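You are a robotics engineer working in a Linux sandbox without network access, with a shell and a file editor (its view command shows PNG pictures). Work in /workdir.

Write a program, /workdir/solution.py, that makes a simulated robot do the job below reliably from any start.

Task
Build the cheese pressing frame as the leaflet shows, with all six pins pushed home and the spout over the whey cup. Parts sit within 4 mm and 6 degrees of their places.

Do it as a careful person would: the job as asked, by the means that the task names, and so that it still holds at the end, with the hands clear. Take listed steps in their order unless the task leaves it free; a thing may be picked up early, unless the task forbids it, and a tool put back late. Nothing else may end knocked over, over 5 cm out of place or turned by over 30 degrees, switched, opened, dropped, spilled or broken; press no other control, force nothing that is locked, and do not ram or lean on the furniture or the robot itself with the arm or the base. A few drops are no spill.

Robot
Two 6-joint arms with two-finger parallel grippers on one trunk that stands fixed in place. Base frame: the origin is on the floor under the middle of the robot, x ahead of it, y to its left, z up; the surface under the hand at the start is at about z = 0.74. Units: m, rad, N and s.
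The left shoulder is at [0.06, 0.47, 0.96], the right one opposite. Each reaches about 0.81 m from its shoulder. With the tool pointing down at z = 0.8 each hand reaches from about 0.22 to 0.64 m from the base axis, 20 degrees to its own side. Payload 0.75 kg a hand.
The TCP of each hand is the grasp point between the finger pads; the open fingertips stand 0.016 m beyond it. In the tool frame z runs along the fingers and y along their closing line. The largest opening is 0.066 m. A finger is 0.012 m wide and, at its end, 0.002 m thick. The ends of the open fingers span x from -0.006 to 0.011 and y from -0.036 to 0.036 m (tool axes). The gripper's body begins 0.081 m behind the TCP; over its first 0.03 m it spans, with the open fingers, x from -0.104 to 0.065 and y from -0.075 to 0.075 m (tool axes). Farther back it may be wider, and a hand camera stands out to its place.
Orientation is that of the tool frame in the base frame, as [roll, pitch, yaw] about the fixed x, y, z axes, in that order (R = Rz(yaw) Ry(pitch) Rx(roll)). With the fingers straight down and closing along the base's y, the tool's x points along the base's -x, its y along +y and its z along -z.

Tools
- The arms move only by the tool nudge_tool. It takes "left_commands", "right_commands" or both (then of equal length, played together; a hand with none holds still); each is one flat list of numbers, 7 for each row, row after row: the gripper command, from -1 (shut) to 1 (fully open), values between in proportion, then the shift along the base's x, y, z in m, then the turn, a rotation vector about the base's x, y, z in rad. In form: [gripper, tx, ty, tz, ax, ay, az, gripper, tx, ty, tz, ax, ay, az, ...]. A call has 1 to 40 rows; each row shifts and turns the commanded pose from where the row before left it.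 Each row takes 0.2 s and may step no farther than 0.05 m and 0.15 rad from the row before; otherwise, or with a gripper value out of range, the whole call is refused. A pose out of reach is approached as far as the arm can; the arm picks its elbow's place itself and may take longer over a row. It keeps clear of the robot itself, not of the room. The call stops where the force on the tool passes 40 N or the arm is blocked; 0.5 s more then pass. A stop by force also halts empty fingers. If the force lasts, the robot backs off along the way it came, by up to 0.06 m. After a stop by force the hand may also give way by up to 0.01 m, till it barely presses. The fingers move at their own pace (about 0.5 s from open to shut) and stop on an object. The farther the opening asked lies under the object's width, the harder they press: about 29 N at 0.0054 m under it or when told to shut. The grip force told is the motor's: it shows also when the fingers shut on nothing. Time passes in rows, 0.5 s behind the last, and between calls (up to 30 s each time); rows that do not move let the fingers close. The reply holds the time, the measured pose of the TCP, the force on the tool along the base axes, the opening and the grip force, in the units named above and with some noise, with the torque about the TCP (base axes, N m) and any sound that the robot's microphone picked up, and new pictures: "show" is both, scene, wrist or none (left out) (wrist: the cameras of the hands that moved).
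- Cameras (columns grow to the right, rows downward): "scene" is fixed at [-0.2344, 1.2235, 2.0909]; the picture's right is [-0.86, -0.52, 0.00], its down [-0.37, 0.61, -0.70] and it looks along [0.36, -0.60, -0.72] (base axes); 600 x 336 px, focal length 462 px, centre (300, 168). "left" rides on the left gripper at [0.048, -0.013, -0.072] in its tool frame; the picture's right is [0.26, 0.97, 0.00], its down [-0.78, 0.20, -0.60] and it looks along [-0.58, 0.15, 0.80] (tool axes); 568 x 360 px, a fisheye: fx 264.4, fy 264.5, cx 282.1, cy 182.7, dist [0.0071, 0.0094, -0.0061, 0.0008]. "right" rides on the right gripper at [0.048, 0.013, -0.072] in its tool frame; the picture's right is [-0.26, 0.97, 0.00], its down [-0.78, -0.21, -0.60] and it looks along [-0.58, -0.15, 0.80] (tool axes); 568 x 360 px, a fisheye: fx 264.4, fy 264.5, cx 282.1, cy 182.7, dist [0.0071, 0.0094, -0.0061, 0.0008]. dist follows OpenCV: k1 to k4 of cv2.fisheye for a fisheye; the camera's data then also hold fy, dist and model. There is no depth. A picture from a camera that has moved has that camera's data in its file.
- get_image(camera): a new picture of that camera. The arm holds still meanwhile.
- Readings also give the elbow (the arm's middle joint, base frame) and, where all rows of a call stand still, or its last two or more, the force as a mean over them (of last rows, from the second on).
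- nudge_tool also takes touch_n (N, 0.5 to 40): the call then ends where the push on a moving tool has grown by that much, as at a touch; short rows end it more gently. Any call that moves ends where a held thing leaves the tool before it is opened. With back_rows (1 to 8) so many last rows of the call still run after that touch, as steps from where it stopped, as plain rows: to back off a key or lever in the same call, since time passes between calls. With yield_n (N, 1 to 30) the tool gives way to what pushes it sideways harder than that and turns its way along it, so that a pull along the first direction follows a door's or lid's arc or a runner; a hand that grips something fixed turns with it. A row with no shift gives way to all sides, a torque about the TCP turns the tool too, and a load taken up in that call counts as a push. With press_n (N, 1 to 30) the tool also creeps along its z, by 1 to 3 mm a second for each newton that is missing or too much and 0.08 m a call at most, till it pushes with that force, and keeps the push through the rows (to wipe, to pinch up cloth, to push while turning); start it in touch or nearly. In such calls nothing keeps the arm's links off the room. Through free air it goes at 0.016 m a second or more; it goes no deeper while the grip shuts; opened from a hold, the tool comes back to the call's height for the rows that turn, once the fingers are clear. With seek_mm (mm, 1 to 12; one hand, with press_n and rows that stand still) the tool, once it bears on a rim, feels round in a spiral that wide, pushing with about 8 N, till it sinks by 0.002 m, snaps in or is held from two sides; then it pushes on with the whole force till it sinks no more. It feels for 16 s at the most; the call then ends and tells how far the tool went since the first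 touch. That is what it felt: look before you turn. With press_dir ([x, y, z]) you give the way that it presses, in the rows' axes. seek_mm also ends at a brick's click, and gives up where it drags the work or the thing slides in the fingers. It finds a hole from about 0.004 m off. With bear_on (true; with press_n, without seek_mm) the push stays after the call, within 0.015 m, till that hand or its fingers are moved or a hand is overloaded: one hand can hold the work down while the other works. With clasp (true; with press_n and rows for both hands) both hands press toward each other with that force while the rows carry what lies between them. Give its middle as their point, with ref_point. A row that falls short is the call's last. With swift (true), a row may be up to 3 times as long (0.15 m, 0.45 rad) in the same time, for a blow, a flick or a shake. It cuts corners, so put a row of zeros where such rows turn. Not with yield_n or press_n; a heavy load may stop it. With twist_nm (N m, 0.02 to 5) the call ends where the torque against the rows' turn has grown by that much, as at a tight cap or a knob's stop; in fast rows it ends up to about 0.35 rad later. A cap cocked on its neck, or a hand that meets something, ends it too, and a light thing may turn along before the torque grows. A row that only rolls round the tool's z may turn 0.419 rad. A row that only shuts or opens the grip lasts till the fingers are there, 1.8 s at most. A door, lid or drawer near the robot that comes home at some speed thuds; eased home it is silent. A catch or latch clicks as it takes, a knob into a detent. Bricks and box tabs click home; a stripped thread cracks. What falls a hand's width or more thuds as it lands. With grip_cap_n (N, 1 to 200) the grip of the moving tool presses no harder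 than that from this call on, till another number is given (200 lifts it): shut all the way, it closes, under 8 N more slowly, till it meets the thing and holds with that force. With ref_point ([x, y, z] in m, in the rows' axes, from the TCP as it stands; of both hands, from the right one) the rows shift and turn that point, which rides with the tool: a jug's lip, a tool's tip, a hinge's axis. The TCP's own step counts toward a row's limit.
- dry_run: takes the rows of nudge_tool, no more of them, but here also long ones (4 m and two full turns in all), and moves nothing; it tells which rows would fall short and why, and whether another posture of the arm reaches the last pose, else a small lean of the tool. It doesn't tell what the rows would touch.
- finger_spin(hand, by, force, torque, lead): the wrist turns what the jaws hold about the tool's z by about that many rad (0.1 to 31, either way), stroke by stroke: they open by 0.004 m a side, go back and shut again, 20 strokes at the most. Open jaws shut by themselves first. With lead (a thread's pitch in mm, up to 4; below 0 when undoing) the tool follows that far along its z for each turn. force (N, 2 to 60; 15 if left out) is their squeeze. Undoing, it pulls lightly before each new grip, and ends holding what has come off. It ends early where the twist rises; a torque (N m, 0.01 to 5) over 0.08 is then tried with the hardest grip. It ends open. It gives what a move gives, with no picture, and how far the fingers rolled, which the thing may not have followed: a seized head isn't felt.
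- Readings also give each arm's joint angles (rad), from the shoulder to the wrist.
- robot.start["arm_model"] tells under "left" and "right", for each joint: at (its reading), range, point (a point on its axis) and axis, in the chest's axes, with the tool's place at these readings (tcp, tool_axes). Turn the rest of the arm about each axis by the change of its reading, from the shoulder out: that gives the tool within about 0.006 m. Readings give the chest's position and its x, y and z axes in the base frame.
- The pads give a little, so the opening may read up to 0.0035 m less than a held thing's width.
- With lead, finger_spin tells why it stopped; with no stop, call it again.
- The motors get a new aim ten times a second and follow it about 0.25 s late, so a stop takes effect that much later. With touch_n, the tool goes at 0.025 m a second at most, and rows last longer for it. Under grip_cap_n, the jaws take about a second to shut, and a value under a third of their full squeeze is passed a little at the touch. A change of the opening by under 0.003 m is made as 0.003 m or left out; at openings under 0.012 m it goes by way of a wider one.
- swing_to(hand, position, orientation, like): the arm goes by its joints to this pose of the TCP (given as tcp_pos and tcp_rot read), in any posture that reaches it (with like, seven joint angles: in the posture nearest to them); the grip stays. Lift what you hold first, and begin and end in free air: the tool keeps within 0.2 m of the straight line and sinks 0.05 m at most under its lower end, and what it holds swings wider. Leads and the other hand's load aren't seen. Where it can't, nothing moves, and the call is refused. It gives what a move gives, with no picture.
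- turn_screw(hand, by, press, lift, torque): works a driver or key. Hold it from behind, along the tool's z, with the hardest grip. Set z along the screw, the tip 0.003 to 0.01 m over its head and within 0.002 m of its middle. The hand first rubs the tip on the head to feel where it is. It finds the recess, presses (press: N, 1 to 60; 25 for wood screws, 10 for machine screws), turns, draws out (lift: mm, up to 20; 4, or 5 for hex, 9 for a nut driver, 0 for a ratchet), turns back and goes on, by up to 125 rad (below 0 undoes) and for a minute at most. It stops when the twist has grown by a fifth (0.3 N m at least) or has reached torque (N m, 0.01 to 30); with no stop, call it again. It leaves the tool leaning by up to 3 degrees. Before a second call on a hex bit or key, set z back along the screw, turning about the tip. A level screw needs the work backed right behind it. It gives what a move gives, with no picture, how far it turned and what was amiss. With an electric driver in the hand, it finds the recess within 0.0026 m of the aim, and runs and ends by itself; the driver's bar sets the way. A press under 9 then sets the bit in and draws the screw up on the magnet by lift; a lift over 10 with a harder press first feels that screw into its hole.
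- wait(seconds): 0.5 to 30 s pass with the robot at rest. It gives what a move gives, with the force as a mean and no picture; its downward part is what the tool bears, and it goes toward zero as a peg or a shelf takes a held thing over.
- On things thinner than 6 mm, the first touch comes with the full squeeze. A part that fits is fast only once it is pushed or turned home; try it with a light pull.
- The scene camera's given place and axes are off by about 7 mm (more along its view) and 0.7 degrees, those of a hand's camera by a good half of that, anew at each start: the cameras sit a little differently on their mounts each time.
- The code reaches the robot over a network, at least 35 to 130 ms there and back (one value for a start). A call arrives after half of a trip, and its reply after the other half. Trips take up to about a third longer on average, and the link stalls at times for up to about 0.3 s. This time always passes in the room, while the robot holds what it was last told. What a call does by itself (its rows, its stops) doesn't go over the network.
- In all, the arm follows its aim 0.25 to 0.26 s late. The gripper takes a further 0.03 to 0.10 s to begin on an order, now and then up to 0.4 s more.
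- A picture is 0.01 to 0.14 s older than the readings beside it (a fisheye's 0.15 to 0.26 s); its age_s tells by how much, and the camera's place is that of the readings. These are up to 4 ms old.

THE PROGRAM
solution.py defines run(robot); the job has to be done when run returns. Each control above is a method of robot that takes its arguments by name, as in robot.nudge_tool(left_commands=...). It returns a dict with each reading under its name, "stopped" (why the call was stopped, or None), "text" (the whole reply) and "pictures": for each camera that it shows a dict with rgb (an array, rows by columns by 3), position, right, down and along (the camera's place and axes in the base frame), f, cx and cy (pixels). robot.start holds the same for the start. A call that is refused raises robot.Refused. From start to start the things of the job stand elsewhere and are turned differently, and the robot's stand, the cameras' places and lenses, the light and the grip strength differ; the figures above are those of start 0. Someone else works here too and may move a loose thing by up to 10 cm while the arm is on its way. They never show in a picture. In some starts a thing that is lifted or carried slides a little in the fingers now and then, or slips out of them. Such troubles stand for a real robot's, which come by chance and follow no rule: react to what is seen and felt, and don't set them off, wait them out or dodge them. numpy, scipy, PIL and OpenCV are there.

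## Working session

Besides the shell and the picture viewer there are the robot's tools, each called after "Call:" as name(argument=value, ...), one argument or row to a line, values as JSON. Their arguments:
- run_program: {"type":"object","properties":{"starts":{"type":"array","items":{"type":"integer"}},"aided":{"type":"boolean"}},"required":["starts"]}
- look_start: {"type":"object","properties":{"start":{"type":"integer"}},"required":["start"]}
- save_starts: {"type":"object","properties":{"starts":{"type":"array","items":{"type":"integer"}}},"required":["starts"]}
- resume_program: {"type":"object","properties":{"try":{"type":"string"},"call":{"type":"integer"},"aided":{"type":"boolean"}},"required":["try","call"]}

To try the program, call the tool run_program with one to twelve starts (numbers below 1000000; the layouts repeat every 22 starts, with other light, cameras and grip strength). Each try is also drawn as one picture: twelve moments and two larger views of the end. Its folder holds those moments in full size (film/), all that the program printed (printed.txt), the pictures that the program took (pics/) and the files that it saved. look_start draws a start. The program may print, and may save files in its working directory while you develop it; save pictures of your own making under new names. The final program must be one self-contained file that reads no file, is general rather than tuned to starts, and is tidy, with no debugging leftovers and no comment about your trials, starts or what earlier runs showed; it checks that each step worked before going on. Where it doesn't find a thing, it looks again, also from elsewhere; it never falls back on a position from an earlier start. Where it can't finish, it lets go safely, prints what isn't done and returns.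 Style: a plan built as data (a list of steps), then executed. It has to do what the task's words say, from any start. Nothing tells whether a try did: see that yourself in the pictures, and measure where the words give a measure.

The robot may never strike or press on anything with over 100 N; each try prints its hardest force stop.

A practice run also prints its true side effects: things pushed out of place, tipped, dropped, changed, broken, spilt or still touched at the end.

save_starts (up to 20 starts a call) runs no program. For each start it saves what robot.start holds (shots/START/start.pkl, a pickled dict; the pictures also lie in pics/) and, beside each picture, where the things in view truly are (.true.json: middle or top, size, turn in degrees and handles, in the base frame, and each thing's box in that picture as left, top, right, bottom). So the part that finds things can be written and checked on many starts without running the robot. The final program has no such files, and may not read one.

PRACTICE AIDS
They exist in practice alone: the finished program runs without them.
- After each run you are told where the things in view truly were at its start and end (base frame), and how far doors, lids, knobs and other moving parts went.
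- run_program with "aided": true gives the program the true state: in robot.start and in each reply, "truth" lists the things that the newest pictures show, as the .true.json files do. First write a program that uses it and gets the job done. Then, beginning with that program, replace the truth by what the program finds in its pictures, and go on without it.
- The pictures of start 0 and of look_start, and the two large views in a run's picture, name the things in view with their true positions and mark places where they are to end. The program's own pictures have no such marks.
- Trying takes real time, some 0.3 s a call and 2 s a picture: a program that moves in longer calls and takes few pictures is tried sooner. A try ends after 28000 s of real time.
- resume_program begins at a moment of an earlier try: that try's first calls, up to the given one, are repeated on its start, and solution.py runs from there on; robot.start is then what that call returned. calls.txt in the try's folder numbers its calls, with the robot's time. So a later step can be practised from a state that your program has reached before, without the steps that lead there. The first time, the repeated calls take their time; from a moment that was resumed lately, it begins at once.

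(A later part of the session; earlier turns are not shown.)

```bash
cd /workdir && cat src/g_belief.py src/j_scene.py
```

```text
# ---------------------------------------------------------------- what is known

@dataclass(eq=False)
class Thing:
    """A part. Its pose is in the base frame, or in the tool's frame while a hand holds it."""
    kind: str
    pose: np.ndarray
    slot: slice
    holder: str = None
    grip: object = None
    fitted: bool = False
    lost: bool = False
    sightings: int = 0

    @property
    def shape(self):
        return SHAPES[self.kind]


class Limb:
    """An arm's readings and the estimated errors that lie between them and the true poses."""

    OFFSETS = np.diag(np.array([0.02, 0.012, 0.015, 0.035, 0.035, 0.06]) ** 2)
    DRIFT = spread(1.3 * MM, 0.3 * DEG)
    MOUNT = spread(3.5 * MM, 0.35 * DEG)

    def __init__(self, side, start, claim):
        self.side, self.chain = side, Chain(side, np.array(start["chest position"]))
        self.offsets, self.drift = np.zeros(6), np.zeros(6)
        self.slots = claim(self.OFFSETS), claim(self.DRIFT), claim(self.MOUNT)
        self.joints, self.gap = self.read(start)
        self.nominal = inverse(self.chain.pose(self.joints)) @ View(start["pictures"][side]).pose
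        self.mount, self.pictures = self.nominal.copy(), 1
        self.table_tone = np.array([-0.31, 0.03, 5.1])
        self.anchors = 0        # the pictures that have tied this arm's camera to the base plate

    def read(self, reply):
        """The joint angles that agree best with the readings of the joints and of the tool's pose, and the jaws' opening."""
        roll, pitch, yaw = reply[self.side + "_tcp_rot"]
        pose = frame(reply[self.side + "_tcp_pos"], rz(yaw) @ ry(pitch) @ rx(roll))
        joints = np.delete(reply[self.side + "_joint angles"], 2)
        weights = 0.55e-3 / np.repeat([0.25 * MM, 1e-3], 3)
        jacobian, miss = self.chain.jacobian(joints) * weights[:, None], step_to(self.chain.pose(joints), pose) * weights
        return joints + np.linalg.solve(jacobian.T @ jacobian + np.eye(6), jacobian.T @ miss), reply[self.side + "_finger_gap"]

    def joints_at(self, camera):
        """The joint angles at which the camera's pose reads like this. Its place on the tool is averaged over the readings."""
        self.pictures += 1
        step = step_to(self.nominal, inverse(self.chain.pose(self.joints)) @ camera)
        if np.linalg.norm(step[:3]) < 2 * MM:
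            self.nominal = nudged(self.nominal, step / self.pictures)
        return self.chain.near(camera @ inverse(self.nominal), self.joints)

    def tool(self):
        """Where the tool truly is."""
        return nudged(self.chain.pose(self.joints + self.offsets), self.drift)


class Table:
    """A map of where the bare table top has been seen, and the fixtures that follow from it."""

    CELL = 5 * MM

    def __init__(self):
        self.xs, self.ys = np.arange(0.08, 1.1, self.CELL), np.arange(-0.9, 0.9, self.CELL)
        self.grid = np.stack(np.meshgrid(self.xs, self.ys, [TABLE], indexing="ij"), -1)[:, :, 0]
        self.seen, self.bare = (np.zeros(self.grid.shape[:2], bool) for _ in range(2))
        self.fixtures, self.beyond, self.top = [Body(SHAPES["leaflet"], frame([0.58, 0, TABLE]))], [], None

    def place_fixtures(self, base):
        """The leaflet's stand is the gap in the table top behind the base."""
        evidence = np.where(self.bare, 1, -0.6 * self.seen).astype(np.float32)
        stand = np.ones((26, 92), np.float32)
        stand[4:, 4:-4] = -1
        scores = cv2.filter2D(evidence, -1, stand, anchor=(46, 4), borderType=cv2.BORDER_CONSTANT)
        offset = self.grid - base
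        scores[(np.abs(offset[..., 0] - 0.24) > 0.1) | (np.abs(offset[..., 1]) > 0.22)] = -np.inf
        corner = self.grid[np.unravel_index(np.argmax(scores), scores.shape)]
        self.fixtures = [Body(SHAPES["leaflet"], frame(corner))]

    def outline(self, things):
        """The top reaches at least as far as the things on it, and on while whole lines of cells are bare.

        Beyond its right end stands a neighbour's work.
        """
        points = np.vstack([carry(thing.pose, thing.shape.skeleton) for thing in things])
        rows, columns = (slice(index.min(), index.max() + 1) for index in self.cells(points[points[:, 0] < 0.72]))

        def widened(span, shares):
            ends = []
            for start, way in ((span.start, -1), (span.stop - 1, 1)):
                beyond = shares[start::way][1:]
                clear = (beyond > 0.85) & (np.minimum.accumulate(beyond) > 0.4)
                ends.append(start + way * (np.flatnonzero(clear).max(initial=-1) + 1))
            return slice(ends[0], ends[1] + 1)

        rows, columns = widened(rows, self.bare[:, columns].mean(1)), widened(columns, self.bare[rows].mean(0))
        self.top = np.zeros(self.bare.shape, np.uint8)
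        self.top[rows, columns] = 1
        self.beyond = [Body(SHAPES["neighbour"], frame([0.53, self.ys[columns.start] - 0.02, TABLE]))]

    def cells(self, points):
        index = np.rint((points[..., :2] - self.grid[0, 0, :2]) / self.CELL).astype(int)
        return np.clip(index[..., 0], 0, len(self.xs) - 1), np.clip(index[..., 1], 0, len(self.ys) - 1)


class Belief:
    """An extended Kalman filter over the errors of both arms and the poses of all things."""

    FLOOR = spread(0.15 * MM, 0.15 * DEG)

    def __init__(self, start):
        self.cov = np.zeros((0, 0))
        self.limbs = {side: Limb(side, start, self._claim) for side in SIDES}
        self.things, self.hints, self.table = [], [], Table()
        self.rng = np.random.default_rng(0)

    def _claim(self, cov):
        size = len(self.cov)
        self.cov = np.pad(self.cov, (0, 6))
        self.cov[size:, size:] = cov
        return slice(size, size + 6)

    def add(self, kind, pose, cov):
        """Enters a thing that has been found. It takes the place of the nearest lost one of its kind."""
        lost = [thing for thing in self.things if thing.kind == kind and thing.lost]
        if not lost:
            self.things.append(Thing(kind, pose, self._claim(cov)))
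            return self.things[-1]
        thing = min(lost, key=lambda thing: np.linalg.norm(thing.pose[:3, 3] - pose[:3, 3]))
        thing.lost, thing.sightings = False, 0
        self.restate(thing, pose, np.zeros((6, len(self.cov))), cov)
        return thing

    def known(self):
        return [thing for thing in self.things if not thing.lost]

    def of_kind(self, kind):
        return [thing for thing in self.known() if thing.kind == kind]

    def missing(self, kind):
        return KINDS[kind].count - len(self.of_kind(kind))

    def occupied(self, kind, pose, others=()):
        """Whether a thing at this pose would lie deep in a known one."""
        core = carry(pose, KINDS[kind].core)
        bodies = [Body(thing.shape, self.pose(thing)) for thing in self.things
                  if not thing.lost and not (thing.kind in FIXED and kind in ("pin", "peg"))]
        for body in bodies + self.table.fixtures + list(others):
            distances = body.shape.distance(carry(inverse(body.pose), core))
            if (distances < 0).mean() > 0.25 or distances.min() < -6 * MM:
                return True
        return False

    def pose(self, thing):
        return self.limbs[thing.holder].tool() @ thing.pose if thing.holder else thing.pose

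    def camera(self, side):
        return self.limbs[side].tool() @ self.limbs[side].mount

    def hand_bodies(self, side):
        limb = self.limbs[side]
        return [Body(finger_shape(limb.gap), limb.tool()), Body(PALM, limb.tool())]

    # Slopes tell how a pose (as a step in the base frame) depends on the whole state.

    def tool_slopes(self, side, point=None):
        limb = self.limbs[side]
        slopes = np.zeros((6, len(self.cov)))
        slopes[:, limb.slots[0]], slopes[:, limb.slots[1]] = limb.chain.jacobian(limb.joints + limb.offsets), np.eye(6)
        return slopes if point is None else leverage(limb.tool()[:3, 3], point) @ slopes

    def camera_slopes(self, side, point):
        limb, slopes = self.limbs[side], self.tool_slopes(side, point)
        slopes[:, limb.slots[2]] = leverage(self.camera(side)[:3, 3], point) @ both(limb.tool()[:3, :3])
        return slopes

    def slopes(self, thing, point=None):
        origin = self.pose(thing)[:3, 3]
        slopes = self.tool_slopes(thing.holder, origin) if thing.holder else np.zeros((6, len(self.cov)))
        slopes[:, thing.slot] = both(self.limbs[thing.holder].tool()[:3, :3]) if thing.holder else np.eye(6)
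        return slopes if point is None else leverage(origin, point) @ slopes

    def doubt(self, slopes):
        return slopes @ self.cov @ slopes.T + spread(0.02 * MM, 0.02 * DEG)

    def absorb(self, slopes, information, pull, floor=FLOOR):
        """Takes in a measurement of the step that the slopes describe, trusting it no better than the floor."""
        damping = np.linalg.inv(np.eye(6) + information @ floor)
        information, pull = damping @ information, damping @ pull
        link = self.cov @ slopes.T
        gain = link @ np.linalg.inv(np.eye(6) + information @ slopes @ link)
        change = gain @ pull
        self.cov = self.cov - gain @ information @ link.T
        self.cov = (self.cov + self.cov.T) / 2
        for limb in self.limbs.values():
            limb.offsets = limb.offsets + change[limb.slots[0]]
            limb.drift = limb.drift + change[limb.slots[1]]
            limb.mount = nudged(limb.mount, change[limb.slots[2]])
        for thing in self.things:
            thing.pose = nudged(thing.pose, change[thing.slot])

    def restate(self, thing, pose, slopes, cov):
        """Gives a thing a new pose that hangs on the state by the slopes, with some doubt of its own."""
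        rows = slopes @ self.cov
        self.cov[thing.slot, :], self.cov[:, thing.slot] = rows, rows.T
        self.cov[thing.slot, thing.slot] = rows @ slopes.T + cov
        thing.pose = pose

    def loosen(self, thing, cov):
        """Adds doubt, given in the base frame, to a thing's pose."""
        axes = both(self.limbs[thing.holder].tool()[:3, :3]) if thing.holder else np.eye(6)
        self.cov[thing.slot, thing.slot] += axes.T @ cov @ axes

    def attach(self, thing, side, grip):
        """The jaws have shut on a thing: they centre it and line it up with their pads."""
        tool = self.limbs[side].tool()
        slopes = both(tool[:3, :3].T) @ (self.slopes(thing) - self.tool_slopes(side, thing.pose[:3, 3]))
        pose, nominal = inverse(tool) @ thing.pose, inverse(grip.tool)
        back = leverage(grip.pad, pose[:3, 3])
        shaken = spread(np.array([0.5, 3, 0.5]) * MM, np.array([12 if grip.makeshift else 4, 1.2, 4]) * DEG)
        self.restate(thing, pose, slopes, back @ shaken @ back.T)
        thing.holder, thing.grip, thing.fitted = side, grip, False
        slopes = np.zeros((6, len(self.cov)))
        slopes[:, thing.slot] = np.linalg.inv(back)
        firm = (0 if grip.makeshift else 1) / ((4 if thing.kind == "dish" else 1.2) * DEG) ** 2
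        information = np.diag([0, 1 / (0.5 * MM) ** 2, 0, firm, 0, firm])
        self.absorb(slopes, information, information @ slopes[:, thing.slot] @ step_to(pose, nominal))

    def detach(self, thing, cov):
        pose, slopes = self.pose(thing), self.slopes(thing)
        thing.holder = None
        self.restate(thing, pose, slopes, cov)

    def tie(self, thing, mate, pose, cov):
        """Takes a thing to be at a pose that hangs on a mate, give or take the covariance."""
        self.restate(thing, pose, self.slopes(mate, pose[:3, 3]), cov)

    def lay_pins(self):
        """A pin's roll does not show, so it is taken to lie level; and no pin lies in the table."""
        for pin in self.of_kind("pin"):
            if not (pin.holder or pin.fitted) and abs(pin.pose[2, 0]) < 0.9:
                beside = unit(np.cross(EZ, pin.pose[:3, 0]))
                pin.pose = frame(pin.pose[:3, 3], np.column_stack([pin.pose[:3, 0], beside, np.cross(pin.pose[:3, 0], beside)]))
                points = carry(pin.pose, pin.shape.skeleton)
                lowest = points[np.argmin(points[:, 2])]
                if lowest[2] < TABLE - 0.3 * MM:
                    information = np.diag([0, 0, 1 / (0.5 * MM) ** 2, 0, 0, 0])
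                    self.absorb(self.slopes(pin, lowest), information, information[2] * (TABLE - lowest[2]))

    def held(self, side):
        return next((thing for thing in self.things if thing.holder == side), None)

    def move(self, side, joints, jolt=0.0):
        """New joint readings: the farther the arm has gone, the more of its drift is new."""
        limb = self.limbs[side]
        keep = np.exp(-np.linalg.norm(joints - limb.joints) / 0.5 - jolt)
        limb.joints, limb.drift, slot = joints, limb.drift * keep, limb.slots[1]
        self.cov[slot, :] *= keep
        self.cov[:, slot] *= keep
        self.cov[slot, slot] += (1 - keep ** 2) * limb.DRIFT

    def read(self, reply):
        for side, limb in self.limbs.items():
            joints, limb.gap = limb.read(reply)
            self.move(side, joints)


# ---------------------------------------------------------------- collisions and routes

def skin(shape, spacing):
    """Points about the spacing apart on the surface of a shape, its corners among them."""
    low, high = shape.bounds
    points = np.random.default_rng(0).uniform(low - 2 * MM, high + 2 * MM, (20000, 3))
    for _ in range(2):
        depth = shape.distance(points)
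        slope = np.column_stack([shape.distance(points + 1e-5 * axis) - depth for axis in np.eye(3)])
        points = points - unit(slope) * depth[:, None]
    points = np.vstack([shape.skeleton, points[np.abs(shape.distance(points)) < 0.3 * MM]])
    chosen, apart = [], np.full(len(points), np.inf)
    while apart.max() > 0.75 * spacing:
        chosen.append(np.argmax(apart))
        apart = np.minimum(apart, np.linalg.norm(points - points[chosen[-1]], axis=1))
    return points[chosen]


@functools.cache
def part_skin(kind):
    return skin(SHAPES[kind], 12 * MM)


@functools.cache
def hand_skin():
    """Points on the hand with its fingers shut, the way each one moves as they open, and the room each one needs."""
    tips = [(x, sign * y, 16) for x in (-1.6, 3.2, 8.1) for y in (0.01, 2.5) for sign in (1, -1)]
    fine, coarse, palm = skin(finger_shape(0.001), 6 * MM), skin(finger_shape(0.001), 13 * MM), skin(PALM, 22 * MM)
    fingers = np.vstack([fine[fine[:, 2] > -0.012], coarse[coarse[:, 2] <= -0.012]])
    fingers[:, 1] -= 0.5 * MM * np.sign(fingers[:, 1])
    fingers = np.vstack([np.array(tips) * MM, fingers])
    points = np.vstack([fingers, palm])
    opening = np.concatenate([np.sign(fingers[:, 1]) / 2, np.zeros(len(palm))])[:, None] * EY
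    return points, opening, np.interp(-points[:, 2], [-0.012, 0.04, 0.08, 0.2], np.array([0.8, 3, 6, 12]) * MM)


def arm_bodies(belief, side):
    """One arm and its hand, as obstacles."""
    limb = belief.limbs[side]
    _, elbow, wrist = limb.chain.links(limb.joints + limb.offsets)
    links = Shape(20)
    links.tube(limb.chain.shoulder / MM, elbow[0] / MM, 60)
    links.tube(elbow[0] / MM, wrist[0] / MM, 48)
    return [Body(links, np.eye(4))] + belief.hand_bodies(side)


class Scene:
    """The obstacles for one arm, as the belief has them now. Alone, it counts on the other arm making way if that can."""

    FAR = 30 * MM

    def __init__(self, belief, side, without=(), alone=False, ghosts=()):
        self.belief, self.side, self.limb = belief, side, belief.limbs[side]
        self.things = {thing: Body(thing.shape, belief.pose(thing)) for thing in belief.things
                       if not thing.lost and thing.holder != side and thing not in without}
        self.fixtures = [*belief.table.fixtures, *belief.table.beyond, *ghosts, Body(SHAPES["robot"], frame(self.limb.chain.shoulder))]
        self.other = [] if alone and belief.held(other_side(side)) in (None, *without) else arm_bodies(belief, other_side(side))

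    def distances(self, points, bodies):
        """For rows of points the distance of each to the nearest body, if that is near."""
        flat = np.ascontiguousarray(points.reshape(-1, 3).T)
        best, low, high = np.full(flat.shape[1], 1.0), flat.min(1), flat.max(1)
        for body in bodies:
            middle = carry(body.pose, body.shape.ball[0])
            half = np.abs(body.pose[:3, :3]) @ (body.shape.bounds[1] - body.shape.ball[0]) + 2.5 * self.FAR
            if (middle + half > low).all() and (middle - half < high).all():
                near = np.flatnonzero((np.abs(flat - middle[:, None]) < half[:, None]).all(0))
                own = body.pose[:3, :3].T @ (flat[:, near] - body.pose[:3, 3:])
                best[near] = np.minimum(best[near], body.shape.distance(own.T))
        return best.reshape(points.shape[:-1])

    def room(self, joints, gap, load=None):
        """The room to spare, up to FAR, at true joint angles: from the table, and from everything else.

        The load is a kind of part and its pose in the tool's frame.
        """
        tools, elbows, wrists = self.limb.chain.links(joints)
        points, opening, needs = hand_skin()
        hand = points + opening * np.reshape(gap, (-1, 1, 1))
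        hand = hand @ tools[:, :3, :3].transpose(0, 2, 1) + tools[:, None, :3, 3]
        fore = wrists[:, None] + np.linspace(0, 1, 8)[:, None] * (elbows - wrists)[:, None]
        bodies = list(self.things.values())
        points, needs = np.concatenate([hand, fore], 1), np.concatenate([needs, np.full(8, 55 * MM)])
        table = (points[..., 2] - TABLE - needs).min(1)
        rest = (self.distances(points, bodies + self.fixtures) - needs).min(1)
        if self.other:
            rest = np.minimum(rest, (self.distances(points[:, ::-2], self.other) - needs[::-2]).min(1) - 15 * MM)
        if load:
            poses = tools @ load[1]
            points = part_skin(load[0]) @ poses[:, :3, :3].transpose(0, 2, 1) + poses[:, None, :3, 3]
            rest = np.minimum(rest, self.distances(points, bodies + self.fixtures + self.other).min(1))
            table = np.minimum(table, points[..., 2].min(1) - TABLE)
        return np.minimum(table, self.FAR), np.minimum(rest, self.FAR)

    def route(self, goal, gap):
        """Waypoints (true joint angles) of a free way from where the arm is to the goal, or None.

        Edges between drawn nodes are checked as the search comes upon them, and cost the more the tighter they are.
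        """
        chain, rng, held = self.limb.chain, self.belief.rng, self.belief.held(self.side)
        load = held and (held.kind, held.pose)
        ends = np.array([self.limb.joints + self.limb.offsets, goal])
        tools = chain.links(ends)[0]
        end_room = np.minimum(*self.room(ends, gap, load))

        def toll(joints):
            poses, room = chain.links(joints)[0], np.minimum(*self.room(joints, gap, load))
            wanted = np.min([np.linalg.norm(poses[:, :3, 3] - tool[:3, 3], axis=1) / 4 + 0.025 * np.abs(joints - end).max(1)
                             + there - 2 * MM for tool, end, there in zip(tools, ends, end_room)], axis=0).clip(max=22 * MM)
            tipped = (poses @ held.pose)[:, 2, 2] < 0.6 if held and held.kind in ("cup", "dish", "mould") else False
            return np.where((room < np.minimum(wanted, 4 * MM)) | tipped, np.inf, 0.003 * (np.maximum(wanted - room, 0) / MM) ** 2)

        def detour(joints, wide):
            """A node near these joint angles that is clear of everything, if there is one."""
            pose = chain.pose(joints)
            poses = np.repeat(pose[None], 24, 0)
            inward = unit((chain.shoulder - pose[:3, 3]) * (1, 1, 0))
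            shifts = rng.uniform(0, wide, (24, 1)) * EZ + rng.uniform(0, wide, (24, 1)) ** 2 / wide * inward + rng.normal(0, wide / 8, (24, 3))
            poses[:, :3, 3] += shifts
            drawn = chain.solve(poses)
            drawn[:, 3:] = np.where(rng.random((24, 1)) < 0.5, joints[3:], drawn[:, 3:])
            costs = np.linalg.norm(shifts, axis=1) + 0.03 * chain.strain(drawn) + toll(drawn) + 10 * (self.FAR - np.minimum(*self.room(drawn, gap, load)))
            return drawn[np.argsort(costs)[:min(np.isfinite(costs).sum(), 1)]]

        def ways_out(end, tool):
            """Nodes to which the hand gets from an end most freely, and some high above it."""
            shifts = np.vstack([0.05 * EZ, 0.12 * EZ, -0.06 * tool[:3, 2], 0.07 * unit(rng.normal(0.9 * EZ, 1, (24, 3)))])
            drawn = chain.solve(np.array([shifted(tool, shift) for shift in shifts]))
            lines = end + np.array([0.15, 0.3, 0.5, 0.75, 1])[:, None, None] * (drawn - end)
            costs = toll(lines.reshape(-1, 6)).reshape(5, -1).sum(0) + 0.01 * chain.strain(drawn) + 0.02 * (np.arange(len(drawn)) > 2)
            return np.vstack([drawn[np.argsort(costs)[:3]], end + np.outer([0.3, 0.55], [0, -1, 0, 0, 0.5, 0])])

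        raised = np.vstack([ways_out(end, tool) for end, tool in zip(ends, tools)])
        nodes, tolls, best = np.vstack([ends, raised[np.isfinite(chain.strain(raised) + toll(raised))]]), {}, None
        for turn_count in range(240):
            lengths = np.linalg.norm((nodes[:, None] - nodes) * (0.5, 0.5, 0.4, 0.15, 0.2, 0.12), axis=2)
            costs = lengths + 0.03 + 0.02 * turn_count * lengths ** 2
            for (i, j), paid in tolls.items():
                costs[i, j] = costs[j, i] = lengths[i, j] + 0.03 + paid
            previous = dijkstra(costs, indices=1, return_predecessors=True)[1]
            if previous[0] < 0:
                nodes = np.vstack([nodes, detour(nodes[rng.integers(len(nodes), size=2)].mean(0), 0.3)])
                continue
            path = [0]
            while path[-1] != 1:
                path.append(previous[path[-1]])
            edges = [tuple(sorted(edge)) for edge in zip(path, path[1:])]
            unknown = [edge for edge in edges if edge not in tolls]
            if not unknown:
                best = nodes[path]
                if sum(tolls[edge] for edge in edges) < 0.02 + 0.005 * turn_count:
                    break
            i, j = max(unknown, key=lengths.__getitem__) if unknown else max(edges, key=tolls.get)
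            line = np.linspace(nodes[i], nodes[j], int(lengths[i, j] / 0.014) + 2)
            paid = toll(line)
            tolls[i, j] = paid.max()
            if paid.max() > 0.02 and (np.isfinite(paid.max()) or turn_count % 4 == 3):
                nodes = np.vstack([nodes, detour(line[rng.choice(np.flatnonzero(paid == paid.max()))], 0.12 + 0.002 * turn_count)])
        return best
```

```bash
cd /workdir && cat src/h_finder.py src/i_grips.py; cat dev/build.py dev/tail.py
```

```text
# ---------------------------------------------------------------- finding things

# Colours as warmth, greenness and lightness (logarithms; the table sets the white balance): means and spreads.
COLOURS = {
    "white": ((0.0, 0.01, 0.3), (0.14, 0.07, 0.45)), "brown": ((0.53, 0.025, -0.3), (0.24, 0.06, 0.55)),
    "pale": ((0.5, 0.1, 0.05), (0.24, 0.07, 0.3)), "cheese": ((0.4, 0.14, 0.15), (0.25, 0.1, 0.4)),
    "blue": ((-0.8, 0.0, -0.2), (0.24, 0.08, 0.42)), "yellow": ((0.88, 0.3, -0.4), (0.35, 0.14, 0.5)),
    "dark": ((-0.02, 0.01, -0.7), (0.14, 0.06, 0.35)), "red": ((0.87, -0.32, -0.25), (0.3, 0.14, 0.45)),
}
LYING = np.array([[0, 0, 1.0], [1, 0, 0], [0, 1, 0]])


def scattered(features, count):
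    """Indices of rows that lie far apart."""
    chosen, apart = [], np.full(len(features), np.inf)
    for _ in range(min(count, len(features))):
        chosen.append(int(np.argmax(apart)))
        apart = np.minimum(apart, np.linalg.norm(features - features[chosen[-1]], axis=1))
    return chosen


class Kind:
    """How a kind of thing looks, and how it lies on the table."""

    def __init__(self, name, colour, sweep, rotation=np.eye(3), count=1, coloured=lambda x, y, z: True):
        """The sweep is the range of turns on the table, in degrees, that a search has to try."""
        self.name, self.shape, self.colour, self.sweep, self.count = name, SHAPES[name], colour, sweep * DEG, count
        low, high = self.shape.bounds
        points = np.random.default_rng(0).uniform(low - 9 * MM, high + 9 * MM, (12000, 3))
        depth, painted = self.shape.distance(points), coloured(*points.T / MM)
        core, halo = points[painted & (depth < -1.2 * MM)], points[painted & (depth > 5 * MM) & (depth < 9 * MM)]
        self.core, self.halo = core[:40], halo[scattered(halo, 80)]
        turned = self.shape.skeleton @ rotation.T
        middle = (turned.min(0) + turned.max(0)) / 2
        self.resting = frame([-middle[0], -middle[1], -turned[:, 2].min()], rotation)

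    def at(self, x, y, yaw):
        return frame([x, y, TABLE], rz(yaw)) @ self.resting

    def stencil(self):
        """Some of the level edges that show from above when it lies: their points and headings."""
        eye = carry(inverse(self.resting), [0.01, 0.02, 3.0])
        points, tangents = self.shape.edges(eye)
        keep = ~self.shape.hides(eye, points + self.resting[2, :3] * 0.6 * MM)
        points, tangents = carry(self.resting, points), tangents @ self.resting[:3, :3].T
        keep &= (np.abs(tangents[:, 2]) < 0.4) & (points[:, 2] > 0.5 * MM) & (points[:, 2] < 0.07)
        points, headings = points[keep], np.arctan2(tangents[keep, 1], tangents[keep, 0])
        chosen = scattered(np.column_stack([points, 0.01 * np.cos(2 * headings), 0.01 * np.sin(2 * headings)]), 48)
        return points[chosen], headings[chosen]

    def yaws(self):
        reach = np.linalg.norm(self.stencil[0][:, :2], axis=1).max()
        count = max(1, int(self.sweep / min(0.006 / reach, 12 * DEG)))
        return (np.arange(count) / count - 0.5) * self.sweep

    def doubt(self, wide):
        """How far its pose may differ from a supposed one on the table. Pins and the peg may lie on other things."""
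        height, tilt = {"pin": (6 * MM, 10 * DEG), "peg": (3 * MM, 0.5 * DEG)}.get(self.name, (0.3 * MM, 0.3 * DEG))
        return spread([wide, wide, height], [tilt, tilt, wide / MM * DEG])


KINDS = {kind.name: kind for kind in (
    Kind("base", "brown", 120, coloured=lambda x, y, z: (z < 18) & (x > -64)),
    Kind("pin rest", "white", 180), Kind("guide bar", "brown", 180), Kind("lever", "brown", 360),
    Kind("tall post", "pale", 360, LYING), Kind("short post", "pale", 360, LYING), Kind("plunger", "white", 360, LYING),
    Kind("dish", "white", 360), Kind("mould", "cheese", 0, coloured=lambda x, y, z: (z > 34) & (np.hypot(x, y) < 18)),
    Kind("follower", "blue", 0), Kind("cup", "yellow", 0), Kind("peg", "yellow", 0), Kind("large weight", "dark", 0),
    Kind("middling weight", "dark", 0), Kind("small weight", "dark", 0),
    Kind("pin", "red", 360, count=6, coloured=lambda x, y, z: x < -2),
)}


class Overhead:
    """A view laid flat at a few levels, telling how near each cell is to an edge of each heading."""

    CELL, HEADINGS, BORDER = 3 * MM, 12, 56
    LEVELS = np.array([5, 11, 18, 27, 40, 58]) * MM

    def __init__(self, shot):
        self.shot, self.view = shot, shot.view
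        centre = self.view.pose[:2, 3] + 0.3 * self.view.pose[:2, 2]
        self.xs, self.ys = (np.arange(max(c - 0.38, low), min(c + 0.38, high), self.CELL)
                            for c, low, high in zip(centre, (0.1, -0.75), (0.95, 0.8)))
        self.grid = np.stack(np.meshgrid(self.xs, self.ys, [TABLE], indexing="ij"), -1)[:, :, 0]
        self.pixels = [self.view.project(self.grid + EZ * level) for level in self.LEVELS]
        self.nearness, self.likeness = functools.cache(self._nearness), functools.cache(self._likeness)

    def _nearness(self, level):
        view, pixels = self.view, self.pixels[level]
        along_x, along_y = np.gradient(pixels, axis=(0, 1))
        area = np.abs(along_x[..., 0] * along_y[..., 1] - along_x[..., 1] * along_y[..., 0])
        distances = view.lookup(view.chamfer().transpose(1, 2, 0), pixels)
        maps = []
        for angle in np.arange(self.HEADINGS) * np.pi / self.HEADINGS:
            tangent = np.cos(angle) * along_x + np.sin(angle) * along_y
            bins = np.rint(np.arctan2(tangent[..., :1], -tangent[..., 1:]) / np.pi * View.BINS).astype(int) % View.BINS
            width = np.maximum(0.8 * area / (np.linalg.norm(tangent, axis=-1) + 1e-9), 1.1)
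            maps.append(np.exp(-0.5 * (np.take_along_axis(distances, bins, 2)[..., 0] / width) ** 2))
        maps = np.array(maps, np.float32)
        return np.pad((maps - 0.5 * maps.mean(0)) * view.shows(pixels), ((0, 0), (self.BORDER,) * 2, (self.BORDER,) * 2))

    def _likeness(self, level, colour):
        pixels = self.pixels[level]
        return np.pad((self.shot.likeness(pixels, colour) * self.view.shows(pixels)).astype(np.float32), self.BORDER)

    def propose(self, kind, count):
        """The best few poses for a kind of thing lying on the table."""
        (points, headings), core = kind.stencil, carry(kind.resting, kind.core[:16])
        levels, core_levels = (np.abs(p[:, 2:] - self.LEVELS).argmin(1) for p in (points, core))
        rows, columns = self.grid.shape[:2]
        best, best_yaw = np.zeros((rows, columns), np.float32), np.zeros((rows, columns))
        for yaw in kind.yaws():
            cells, core_cells = (np.rint(p @ rz(yaw)[:2].T / self.CELL).astype(int) + self.BORDER for p in (points, core))
            bins = np.rint((headings + yaw) / np.pi * self.HEADINGS).astype(int) % self.HEADINGS
            edge = sum(self.nearness(level)[k, i:i + rows, j:j + columns] for level, k, (i, j) in zip(levels, bins, cells))
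            fill = sum(self.likeness(level, kind.colour)[i:i + rows, j:j + columns] for level, (i, j) in zip(core_levels, core_cells))
            score = edge / len(points) * np.minimum(fill / len(core) / 0.4, 1)
            best_yaw[score > best] = yaw
            np.maximum(best, score, out=best)
        for _ in range(count):
            i, j = np.unravel_index(np.argmax(best), best.shape)
            if best[i, j] < 0.18:
                return
            best[max(i - 3, 0):i + 4, max(j - 3, 0):j + 4] = 0
            yield kind.at(self.xs[i], self.ys[j], best_yaw[i, j])


@dataclass(eq=False)
class Candidate:
    """A thing that a picture seems to show."""
    kind: Kind
    start: np.ndarray
    found: Fit
    whole: float
    merit: float

    @property
    def pose(self):
        return nudged(self.start, self.found.step)


class Shot:
    """A picture of a hand's camera, taken at the pose that the belief holds, and what can be learned from it."""

    def __init__(self, belief, side, picture):
        self.belief, self.side, self.view = belief, side, View(picture)
        limb = belief.limbs[side]
        belief.move(side, limb.joints_at(self.view.pose))
        self.open = self.view.free.copy()
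        self._mask_fingers()
        red, green, blue = np.log(self.view.smooth + 10).transpose(2, 0, 1)
        self.tones = np.dstack([red - blue, green - (red + blue) / 2, (red + green + blue) / 3])
        table = (self.beyond > 0) & (red - blue < -0.12) & (np.abs(self.tones[..., 1]) < 0.12) & (blue > 4.5)
        self.clipped = self.view.smooth.max(2) > 247
        if table.sum() > 6000:
            limb.table_tone[2] = np.median(self.tones[table, 2])
        if (table & ~self.clipped).sum() > 6000:
            limb.table_tone[:2] = np.median(self.tones[table & ~self.clipped, :2], axis=0)
        self.tones -= (limb.table_tone - (-0.31, 0.03, 0)) * (0.6, 0.6, 1)

    def _mask_fingers(self):
        limb, view = self.belief.limbs[self.side], self.view
        view.pose = limb.mount
        grid = np.stack(np.meshgrid(np.arange(0.5, view.width, 2), np.arange(0.5, view.height, 2)), -1)
        eye = limb.mount[:3, 3]
        hidden = finger_shape(limb.gap).hides(eye, eye + 0.2 * view.rays(grid.reshape(-1, 2)), 0.6 * MM)
        hidden = cv2.resize(hidden.reshape(grid.shape[:2]).astype(np.uint8), (view.width, view.height))
        self.beyond = self.open & (1 - hidden)
        self.refresh()

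    def refresh(self, thing=None):
        """Brings the view up to the belief. Only a thing in this hand can lie in front of the fingers."""
        self.view.pose = self.belief.camera(self.side)
        self.view.free = self.open if thing is not None and thing.holder == self.side else self.beyond

    def screens(self, but=None):
        belief = self.belief
        bodies = [Body(thing.shape, belief.pose(thing)) for thing in belief.things if thing is not but and not thing.lost]
        if but is not None and but.holder == self.side:
            bodies.append(belief.hand_bodies(self.side)[0])
        return bodies + belief.hand_bodies(other_side(self.side)) + belief.table.fixtures

    def likeness(self, pixels, colour):
        """How well pixels match a colour. Overexposed ones may be paler."""
        (mean, wide), tones = np.array(COLOURS[colour]), self.view.lookup(self.tones, pixels)
        plain, pale = ((((tones - mean * fade) / wide) ** 2).sum(-1) for fade in (1, np.array([0.5, 0.7, 1])))
        return np.exp(-0.5 * np.where(self.view.lookup(self.clipped, pixels), np.minimum(plain, pale), plain))

    def well_placed(self, thing_pose, shape):
        """Whether the camera is near enough to a thing, and high enough over it, to judge what it is."""
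        ray = self.view.pose[:3, 3] - carry(thing_pose, shape.ball[0])
        return np.linalg.norm(ray) < 0.46 and unit(ray)[2] > 0.72

    def _in_sight(self, points, screens, margin=0.0):
        seen, eye = self.view.shows(self.view.project(points)), self.view.pose[:3, 3]
        for screen in screens:
            into = inverse(screen.pose)
            seen &= ~screen.shape.hides(carry(into, eye), carry(into, points), margin)
        return seen

    def colouring(self, kind, pose, screens):
        """How much of the thing is in sight, how well that has its colour, and how much the colour spills over."""
        body = Body(kind.shape, pose)
        screens = in_the_way(self.view, body, screens)
        core, halo = carry(pose, kind.core), carry(pose, kind.halo)
        seen = self._in_sight(core, screens)
        fill = self.likeness(self.view.project(core[seen]), kind.colour).mean() if seen.any() else 0.0
        whole = min(seen.mean(), self.view.shows(self.view.project(carry(pose, kind.shape.skeleton))).mean())
        beside = self._in_sight(2 * halo - self.view.pose[:3, 3], screens + [body], 3 * MM)
        spill = np.sort(self.likeness(self.view.project(halo[beside]), kind.colour))[-3:].mean() if beside.any() else 0.0
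        return whole, fill, spill

    def map_table(self):
        """Notes where the picture shows the bare table."""
        table = self.belief.table
        self.refresh()
        pixels = self.view.project(table.grid)
        warmth, greenness, lightness = self.view.lookup(self.tones, pixels).transpose(2, 0, 1)
        near = self.view.shows(pixels) & (np.linalg.norm(table.grid - self.view.pose[:3, 3], axis=2) < 0.6)
        table.seen |= near
        table.bare |= near & (warmth < -0.13) & (np.abs(greenness - 0.02) < 0.08) & (lightness > -0.4)
        for base in self.belief.of_kind("base"):
            table.place_fixtures(base.pose[:3, 3])

    def calibrate(self):
        """Finds the camera's place on the hand from the edges of the fingers."""
        belief, limb = self.belief, self.belief.limbs[self.side]
        self.view.free = self.open
        slopes = belief.tool_slopes(self.side) - belief.camera_slopes(self.side, limb.tool()[:3, 3])
        found = fit(self.view, belief.hand_bodies(self.side)[0], belief.doubt(slopes), [], belief.rng)
        if found and found.agreement > 0.6:
            belief.absorb(slopes, found.information, found.pull, spread(0.3 * MM, 0.4 * DEG))
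        self._mask_fingers()

    def learn(self, thing, found):
        belief, origin = self.belief, self.belief.pose(thing)[:3, 3]
        floor = 0.05 * MM + 0.0012 * np.linalg.norm(origin - self.view.pose[:3, 3])
        belief.absorb(belief.slopes(thing) - belief.camera_slopes(self.side, origin), found.information, found.pull,
                      spread(floor, floor / thing.shape.ball[1]))
        thing.sightings += 1

    def track(self, thing, slack=None):
        """Fits a known thing, if need be with some slack, and learns from it. True if it shows, False if it should but does not."""
        belief, pose, kind = self.belief, self.belief.pose(thing), KINDS[thing.kind]
        self.refresh(thing)
        prior = belief.doubt(belief.slopes(thing) - belief.camera_slopes(self.side, pose[:3, 3]))
        loose = not (thing.holder or thing.fitted or thing.kind == "base")
        slacks = [np.zeros((6, 6))] + ([slack] * 2 if slack is not None else [kind.doubt(4 * MM)] * loose)
        screens, fits, verdict = self.screens(thing), [], None
        for slack in slacks:
            found = fit(self.view, Body(thing.shape, pose), prior + slack, screens, belief.rng)
            if found is None or found.extent < 12:
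                break
            whole, fill, _ = self.colouring(kind, nudged(pose, found.step), screens)
            surprise = found.step @ np.linalg.solve(prior + slack, found.step)
            if found.weakest > 0.3 and surprise < 40 and (fill > 0.08 or whole < 0.3 or not loose):
                fits.append((found.agreement - 0.06 * slack.any(), found, slack))
            verdict = False if whole >= 0.8 or loose and found.extent > 60 and found.agreement < 0.22 else None
            if fits and fits[-1][0] > 0.62 or loose and verdict is None:
                break
        merit, found, slack = max(fits, key=lambda one: one[0], default=(0, None, None))
< truncated lines 265-317 >
....ndarray        # the tool's pose in the part's frame
    pad: np.ndarray         # where the pads touch, in the tool's frame
    width: float
    cost: float
    makeshift: bool = False


def grips_at(point, closing, down, width, below, tilts, cost=0.0, skew=0, makeshift=False):
    """Grips on a point (mm) with the fingertips reaching so far below it, for tilts about the closing line.

    The tilts are given with their costs; a positive one leans the fingers toward closing x down.
    Each comes twice: with the camera on the leading side and on the trailing side.
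    """
    closing, down = np.array(closing, float), np.array(down, float)
    skewing = turn(np.cross(closing, down) * skew * DEG)
    for (tilt, extra), sign in itertools.product(tilts.items(), (1, -1)):
        z = skewing @ turn(closing * tilt * DEG) @ down
        y = skewing @ closing * sign
        sunk = below - (width / 2 + 8) * abs(np.sin(skew * DEG))
        pad = np.array([3.2, 0, 16 - (sunk - 5 * abs(np.sin(tilt * DEG))) / np.cos(tilt * DEG)]) * MM
        rotation = np.column_stack([np.cross(y, z), y, z])
        yield Grip(frame(np.array(point) * MM - rotation @ pad, rotation), pad, width * MM, cost + extra,
                   makeshift or skew != 0)


def either_way(tilts):
    return {sign * tilt: cost for tilt, cost in tilts.items() for sign in (1, -1)}


LEANS = {0: 0.0, 12: 0.0, 22: 0.05, 30: 0.15, 37: 0.35, 43: 0.7, 50: 1.3}
STRETCHES = {40: 1.2, 44: 1.3, 47: 1.4, 50: 1.5, 54: 1.7}


def stick_grips(heights, width):
    """For the posts and the plunger, which lie on their side and are fitted upright."""
    below, tilts = width / 2 - 2.5, either_way({0: 0.5, 12: 0.3, 22: 0.05, 30: 0.0, 37: 0.2, 43: 0.6})
    for height, cost in heights.items():
        yield from grips_at((0, 0, height), EX, EY, width, below, tilts, cost)
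    for skew in (-22, -14, 14, 22):
        yield from grips_at((0, 0, min(heights)), EX, EY, width, below, either_way({0: 0, 20: 0}), abs(skew) / 15, skew)


def beam_grips(places, width, height):
    below = height / 2 - 2.2
    for y, cost in places.items():
        yield from grips_at((0, y, height / 2), EX, -EZ, width, below, either_way(LEANS), cost)
        for skew in (-24, -16, -9, 9, 16, 24):
            yield from grips_at((0, y, height / 2), EX, -EZ, width, below, either_way({0: 0, 22: 0}), cost + abs(skew) / 10, skew)


def eye_grips():
    """Grips on the lever's round eye, which leave the hand free to lean toward its shoulder."""
    for closing in rz(np.array([-40, -20, 20]) * DEG)[:, :, 0]:
        yield from grips_at((0, -150.2, 10.3), closing, -EZ, 32, 8.1, either_way({22: 0.1, 37: 0.35, 50: 0.8}), 1.4)


def wall_grips(angles, radius, z, below):
    for outward in rz(angles * DEG)[:, :, 0]:
        yield from grips_at(radius * outward + z * EZ, outward, -EZ, 3.7, below, either_way(LEANS))


def skewed_grips(angles, radius, z, below, skews):
    """Grips on the near wall of a vessel that stands too far off for any other."""
    for outward, skew in itertools.product(rz(angles * DEG)[:, :, 0], skews):
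        yield from grips_at(radius * outward + z * EZ, outward, -EZ, 3.7, below, either_way({43: 0.7, 50: 1.0, 57: 1.4}), abs(skew) / 12, skew)


def round_grips(z, width, below, highest):
    """Grips across a round part. To stretch for a far one, the very fingertips take it higher up."""
    yield from grips_at((0, 0, z), EX, -EZ, width, below, LEANS)
    yield from grips_at((0, 0, highest), EX, -EZ, width, min(below, 7), STRETCHES)


def pin_grips():
    tilts = either_way({0: 0.5, 12: 0.4, 22: 0.15, 30: 0.0, 37: 0.2})
    yield from grips_at((-13, 0, 0), EY, -EZ, 15.8, 5.8, tilts)
    yield from grips_at((-13, 0, 0), EY, -EZ, 15.8, 3.8, tilts, 0.6)
    for tilt, cost in either_way({0: 0.4, 15: 0.5, 30: 0.8}).items():
        yield from grips_at((-10.8, 0, 5.8), EX, -EZ, 21.6, 2 + 4 * abs(np.sin(tilt * DEG)), {tilt: cost}, makeshift=True)
        for x in (8, 18):
            yield from grips_at((x, 0, 0), EY, -EZ, 6, 3, {tilt: cost}, x / 20, makeshift=True)


def spins(axis, count):
    return np.array([frame(rotation=rotation) for rotation in turns(axis, np.arange(count) * 2 * np.pi / count)])


# For each part its grips, and the turns that leave it the same.
GRIPS = {kind: (list(grips), symmetries) for kind, (grips, symmetries) in {
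    "tall post": (stick_grips({85: 0.0, 102: 0.1}, 25.8), spins(2, 2)),
    "short post": (stick_grips({75: 0.0, 98: 0.2}, 25.8), spins(2, 2)),
    "plunger": (stick_grips({70: 0.3, 84: 0.0, 108: 0.2}, 19.0), spins(2, 2)),
    "guide bar": (beam_grips({0: 0.0, 22: 0.1, -22: 0.1, 45: 0.4, -45: 0.4}, 37.8, 17.6), spins(2, 2)),
    "lever": ([*beam_grips({-45: 0.1, -26: 0.0, 30: 0.4, 48: 0.6, -75: 0.4, -105: 0.9}, 10.8, 20.6), *eye_grips()], spins(2, 1)),
    "dish": ([*wall_grips(np.arange(-150, 151, 15), 48.2, 14.5, 5), *skewed_grips(np.arange(-150, 151, 30), 48.2, 12.5, 8, (-16, 16))],
             spins(2, 1)),
    "mould": ([*wall_grips(np.zeros(1), 36.2, 52.5, 7.5), *skewed_grips(np.zeros(1), 36.2, 52.5, 10.5, (-24, -12, 12, 24))], spins(2, 24)),
    "cup": (round_grips(20, 43.4, 10, 24), spins(2, 24)),
    "follower": (round_grips(20, 31.4, 9.5, 23), spins(2, 24)),
    "peg": (round_grips(48, 10.4, 12, 62), spins(2, 24)),
    "large weight": (round_grips(8, 54, 5.7, 10), spins(2, 24)),
    "middling weight": (round_grips(8, 44, 5.7, 10), spins(2, 24)),
    "small weight": (round_grips(8, 34, 5.7, 10), spins(2, 24)),
    "pin": (pin_grips(), spins(0, 36)),
}.items()}
MAX_GAP = 66 * MM
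# usage: build.py final | build.py [until=NAME] [resume=RUN:CALL]
import sys,glob,pickle,base64,os
os.chdir('/workdir')
src=''.join(open(f).read() for f in sorted(glob.glob('src/*.py')))
o=dict(a.split('=') for a in sys.argv[1:] if '=' in a)
if 'final' not in sys.argv:
    blob=start=None
    if 'resume' in o:
        r,c=o['resume'].split(':'); d=pickle.load(open(glob.glob(f'runs/{r}*/log.pkl')[0],'rb')); blob=base64.b64encode(d['ck'][int(c)]).decode()
        start={k:(v if not hasattr(v,'tolist') else v.tolist()) for k,v in d['log'][0]['start'].items() if k.startswith(('left_','right_','chest'))}
    src+=f"\nRESUME={blob!r}\nSTART={start!r}\nUNTIL={o.get('until')!r}\nKEEP_LOOKS={o.get('keep','1')=='1'}\n"+open('dev/tail.py').read()
    if 'extra' in o: src+=open(o['extra']).read()
open('solution.py','w').write(src); compile(src,'solution.py','exec')


# ======== development wrapper
import pickle, time, zlib, base64, traceback, io, copy
np.set_printoptions(precision=1, suppress=True, linewidth=200)
LOG = []; CK = {}; STATE = dict(calls=0, depth=0, rt=0.0, pics=0)
def say(*a): LOG.append(dict(kind='say', call=STATE['calls'], text=' ' * STATE['depth'] + ' '.join(map(str, a))))
class Spy:
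    def __init__(s, robot): s.robot = robot; s.start = robot.start; s.Refused = robot.Refused
    def __getattr__(s, name):
        f = getattr(s.robot, name)
        def g(**kw):
            t = time.time(); r = f(**kw); STATE['rt'] += time.time() - t; STATE['calls'] += 1
            e = dict(kind=name, rt=time.time() - t, call=STATE['calls'], kw=kw, r={k: v for k, v in r.items() if k not in ('pictures',) and (k != 'text' or r.get('stopped') or len(kw) > 1)})
            if name == 'get_image':
                p = dict(r['pictures'][kw['camera']]); p['rgb'] = cv2.imencode('.png', np.ascontiguousarray(p['rgb']))[1]; e['pic'] = p; STATE['pics'] += 1
            LOG.append(e); return r
        return g
def pack(shop):
    b = shop.belief
    d = dict(cov=b.cov, limbs={s: {k: v for k, v in vars(l).items() if k != 'chain'} for s, l in b.limbs.items()},
             things=[{**vars(t), 'grip': t.grip and vars(t.grip)} for t in b.things], seen=np.packbits(b.table.seen), bare=np.packbits(b.table.bare),
             hands={s: {k: v for k, v in vars(h).items() if k not in ('robot', 'belief', 'limb')} for s, h in shop.hands.items()},
             parts={k: b.things.index(t) for k, t in shop.parts.items()}, calls=STATE['calls'], fresh=1, top=b.table.top, beyond=b.table.beyond and b.table.beyond[0].pose)
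    return zlib.compress(pickle.dumps(d))
def unpack(shop, blob):
    d = pickle.loads(zlib.decompress(blob)); b = shop.belief; b.cov = d['cov']
    for s in SIDES: vars(b.limbs[s]).update(d['limbs'][s]); vars(shop.hands[s]).update({k: v for k, v in d['hands'][s].items() if k != 'play' or d.get('fresh')})
    b.things = []
    for t in d['things']:
        x = Thing(t['kind'], t['pose'], t['slot']); vars(x).update(t); x.grip = t['grip'] and Grip(**t['grip']); b.things.append(x)
    for k in ('seen', 'bare'): setattr(b.table, k, np.unpackbits(d[k])[:b.table.seen.size].reshape(b.table.seen.shape).astype(bool))
    if b.of_kind('base'): b.table.place_fixtures(b.of_kind('base')[0].pose[:3, 3]); b.table.outline(b.known()); b.table.top, b.table.beyond = (d['top'], [Body(SHAPES['neighbour'], d['beyond'])]) if d.get('top') is not None else (b.table.top, b.table.beyond)
    shop.parts = {k: b.things[i] for k, i in d['parts'].items()}; STATE['calls'] = d['calls']
def brief(x):
    if isinstance(x, (Thing, Step)): return x.kind
    if isinstance(x, Mouth): return '@' + x.mate
    if isinstance(x, Hold): return f'{x.side} c{x.cost:.1f}+{x.grip.cost:.1f} w{x.grip.width*1e3:.0f} gap{x.gap*1e3:.0f} z{np.round(x.grip.tool[:3,2]*100).astype(int)} x{np.round(x.grip.tool[:3,0]*100).astype(int)} at{np.round(x.grip.tool[:3,3]*1e3).astype(int)}' + ' MK' * x.grip.makeshift
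    if isinstance(x, Berth): return str(x.pose[:3, 3] * 100)
    if isinstance(x, Move): return 'NO MOVE' if x.pick is None else f'move {x.thing.kind} {x.cost:.1f}' + (' via ' + brief(x.spot) if x.spot else '')
    if isinstance(x, dict): return ' '.join(t.kind.replace(' ', '')[:6] + '-' * (not v) for t, v in x.items() if v is not None)
    if isinstance(x, (float, np.floating)): return f'{x*1e3:.1f}m' if abs(x) < 0.1 else f'{x:.2f}'
    if isinstance(x, np.ndarray): return str(x * 100) if x.shape == (3,) else ''
    if isinstance(x, (list, tuple)): return '(' + ' '.join(map(brief, x)) + ')' if isinstance(x, tuple) else ''
    return str(x)
def traced(cls, name, extra=None, pre=False):
    f = getattr(cls, name)
    def g(self, *a, **k):
        head = name + ' ' + ' '.join(map(brief, a if name in ('take', 'put', 'next_move', 'jaws') else a[2:3] if name == 'slide' else ()))
        if pre: say(head); head = '/' + name
        STATE['depth'] += 1
        try: r = f(self, *a, **k)
        except Exception as e:
            STATE['depth'] -= 1; say(head, '!!', repr(e)[:150]); raise
        STATE['depth'] -= 1
        if pre is None and STATE['depth'] > 1: return r
        if not pre or r is not None or extra: say(head, '->', brief(r), extra(self, *a) if extra else '')
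        return r
    setattr(cls, name, g)
_look = Lookout.look
def look(self, side, *a, **k):
    b = self.belief; n = [t for t in b.things if not t.lost]; before = pack(self) if KEEP_LOOKS else None; held = b.held(side); h0 = held and held.pose; t0 = b.limbs[side].tool()
    r = _look(self, side, *a, **k)
    LOG.append(dict(kind='snap', call=STATE['calls'], side=side, before=before, camera=b.camera(side), tools={s: (l.tool(), l.gap) for s, l in b.limbs.items()},
                    things=[(t.kind, b.pose(t), r.get(t), t.holder) for t in b.things if not t.lost]))
    say('look', side[0], sum(v is True for v in r.values()), *['-' + t.kind for t, v in r.items() if v is False], *([f'held:{r.get(held)}'] if held else []), *['NEW ' + t.kind for t in b.things if not t.lost and t not in n], *['LOST ' + t.kind for t in n if t.lost],
        'dtool', step_to(t0, b.limbs[side].tool())[:3] * 1e3, *(['dheld', step_to(h0, held.pose) * [1e3, 1e3, 1e3, 57, 57, 57]] if held else []))
    return r
Lookout.look = look
_drive = Hand.drive
def drive(self, rows, ways=None):
    e = dict(kind='drive', side=self.side, q0=self.limb.joints.copy(), centre0=self.bias.copy(), aim=self.aim.copy(), n=len(rows), ways=ways)
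    _drive(self, rows, ways); e.update(q1=self.limb.joints.copy(), centre1=self.bias + e['aim'] - self.aim, bias=self.bias.copy(), call=STATE['calls']); LOG.append(e)
Hand.drive = drive
def lastF(s):
    r = next(e for e in LOG[::-1] if e['kind'] == 'nudge_tool')['r']; return f"F{np.array(r[s + '_wrist_force'])}"
def err(self, goal, point=None, *a):
    t = self.limb.tool(); point = goal[:3, 3] if not isinstance(point, np.ndarray) else point
    return f"err{leverage(goal[:3, 3], point) @ step_to(goal, t) * [1e3, 1e3, 1e3, 57, 57, 57]}"
def seated(self, thing, step, *a):
    if thing.holder: return ''
    st = self.seat(step); c = thing.shape.ball[0]; d = step_to(st.pose, thing.pose)
    return f"off{(carry(thing.pose, c) - carry(st.pose, c)) * 1e3} rot{d[3:] * 57} h{self.height(thing, step) * 1e3:.1f}"
for _n in ('take', 'put', 'bring', 'survey', 'enter'): traced(Workshop, _n, pre=True)
traced(Workshop, 'review', lambda s, h, t, st, *a: seated(s, t, st))
for _n in ('fit',): traced(Workshop, _n, pre=True)
for _n in ('next_move',): traced(Workshop, _n)
traced(Hand, 'slide'); traced(Workshop, 'poke', pre=True)
traced(Hand, 'push', lambda s, g, f: f'{np.linalg.norm(f):.1f}N ' + err(s, g))
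traced(Hand, 'jaws', lambda s, *a: f'{s.limb.gap*1e3:.1f}')
for _n in ('steer', 'glide', 'travel_to'): traced(Hand, _n, err)
traced(Hand, 'seek', lambda s, *a: ' '.join(l[:90] for l in LOG[-1]['r']['text'].split('\n') if 'touch' in l or 'stopped' in l))
_advance = Workshop.advance
class Until(Exception): pass
def advance(self, step):
    if UNTIL in self.parts: raise Until
    CK[STATE['calls']] = pack(self); say('==== STEP', step.name, 'call', STATE['calls']); STEPLOG.append(f"{step.name.replace(' ', '')[:9]}@{STATE['calls']}")
    return _advance(self, step)
Workshop.advance = advance; STEPLOG = []
def run(robot):
    t0 = time.time(); spy = Spy(robot)
    if RESUME:
        pictures = dict(robot.start.get('pictures') or {})
        for s in SIDES: pictures[s] = dict(rgb=np.zeros((8, 8, 3)), f=1, cx=0, cy=0, position=[0, 0, 0], right=EX, down=EY, along=EZ)
        spy.start = {**START, 'pictures': pictures}
    LOG.append(dict(kind='start', start={k: v for k, v in spy.start.items() if k != 'pictures'}))
    shop = Workshop(spy)
    try:
        if RESUME: unpack(shop, base64.b64decode(RESUME))
        else: shop.prepare()
        try: shop.work(); CK[STATE['calls']] = pack(shop); say('==== RECHECK'); STEPLOG.append(f"recheck@{STATE['calls']}"); shop.recheck()
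        except Hopeless as e: print('HOPELESS', e)
        CK[STATE['calls']] = pack(shop); shop.withdraw()
    except Until: pass
    except Exception:
        print(traceback.format_exc()[-500:])
    CK[STATE['calls']] = pack(shop)
    print(f"calls {STATE['calls']} pics {STATE['pics']} real {time.time() - t0:.0f} s, in calls {STATE['rt']:.0f} s; {' '.join(STEPLOG)}")
    pickle.dump(dict(log=LOG, ck=CK), open('log.pkl', 'wb'))
    open('trace.txt', 'w').write(''.join(f"{e['call']} {e['text']}\n" for e in LOG if e['kind'] == 'say'))
Workshop.TRIES = 8
```

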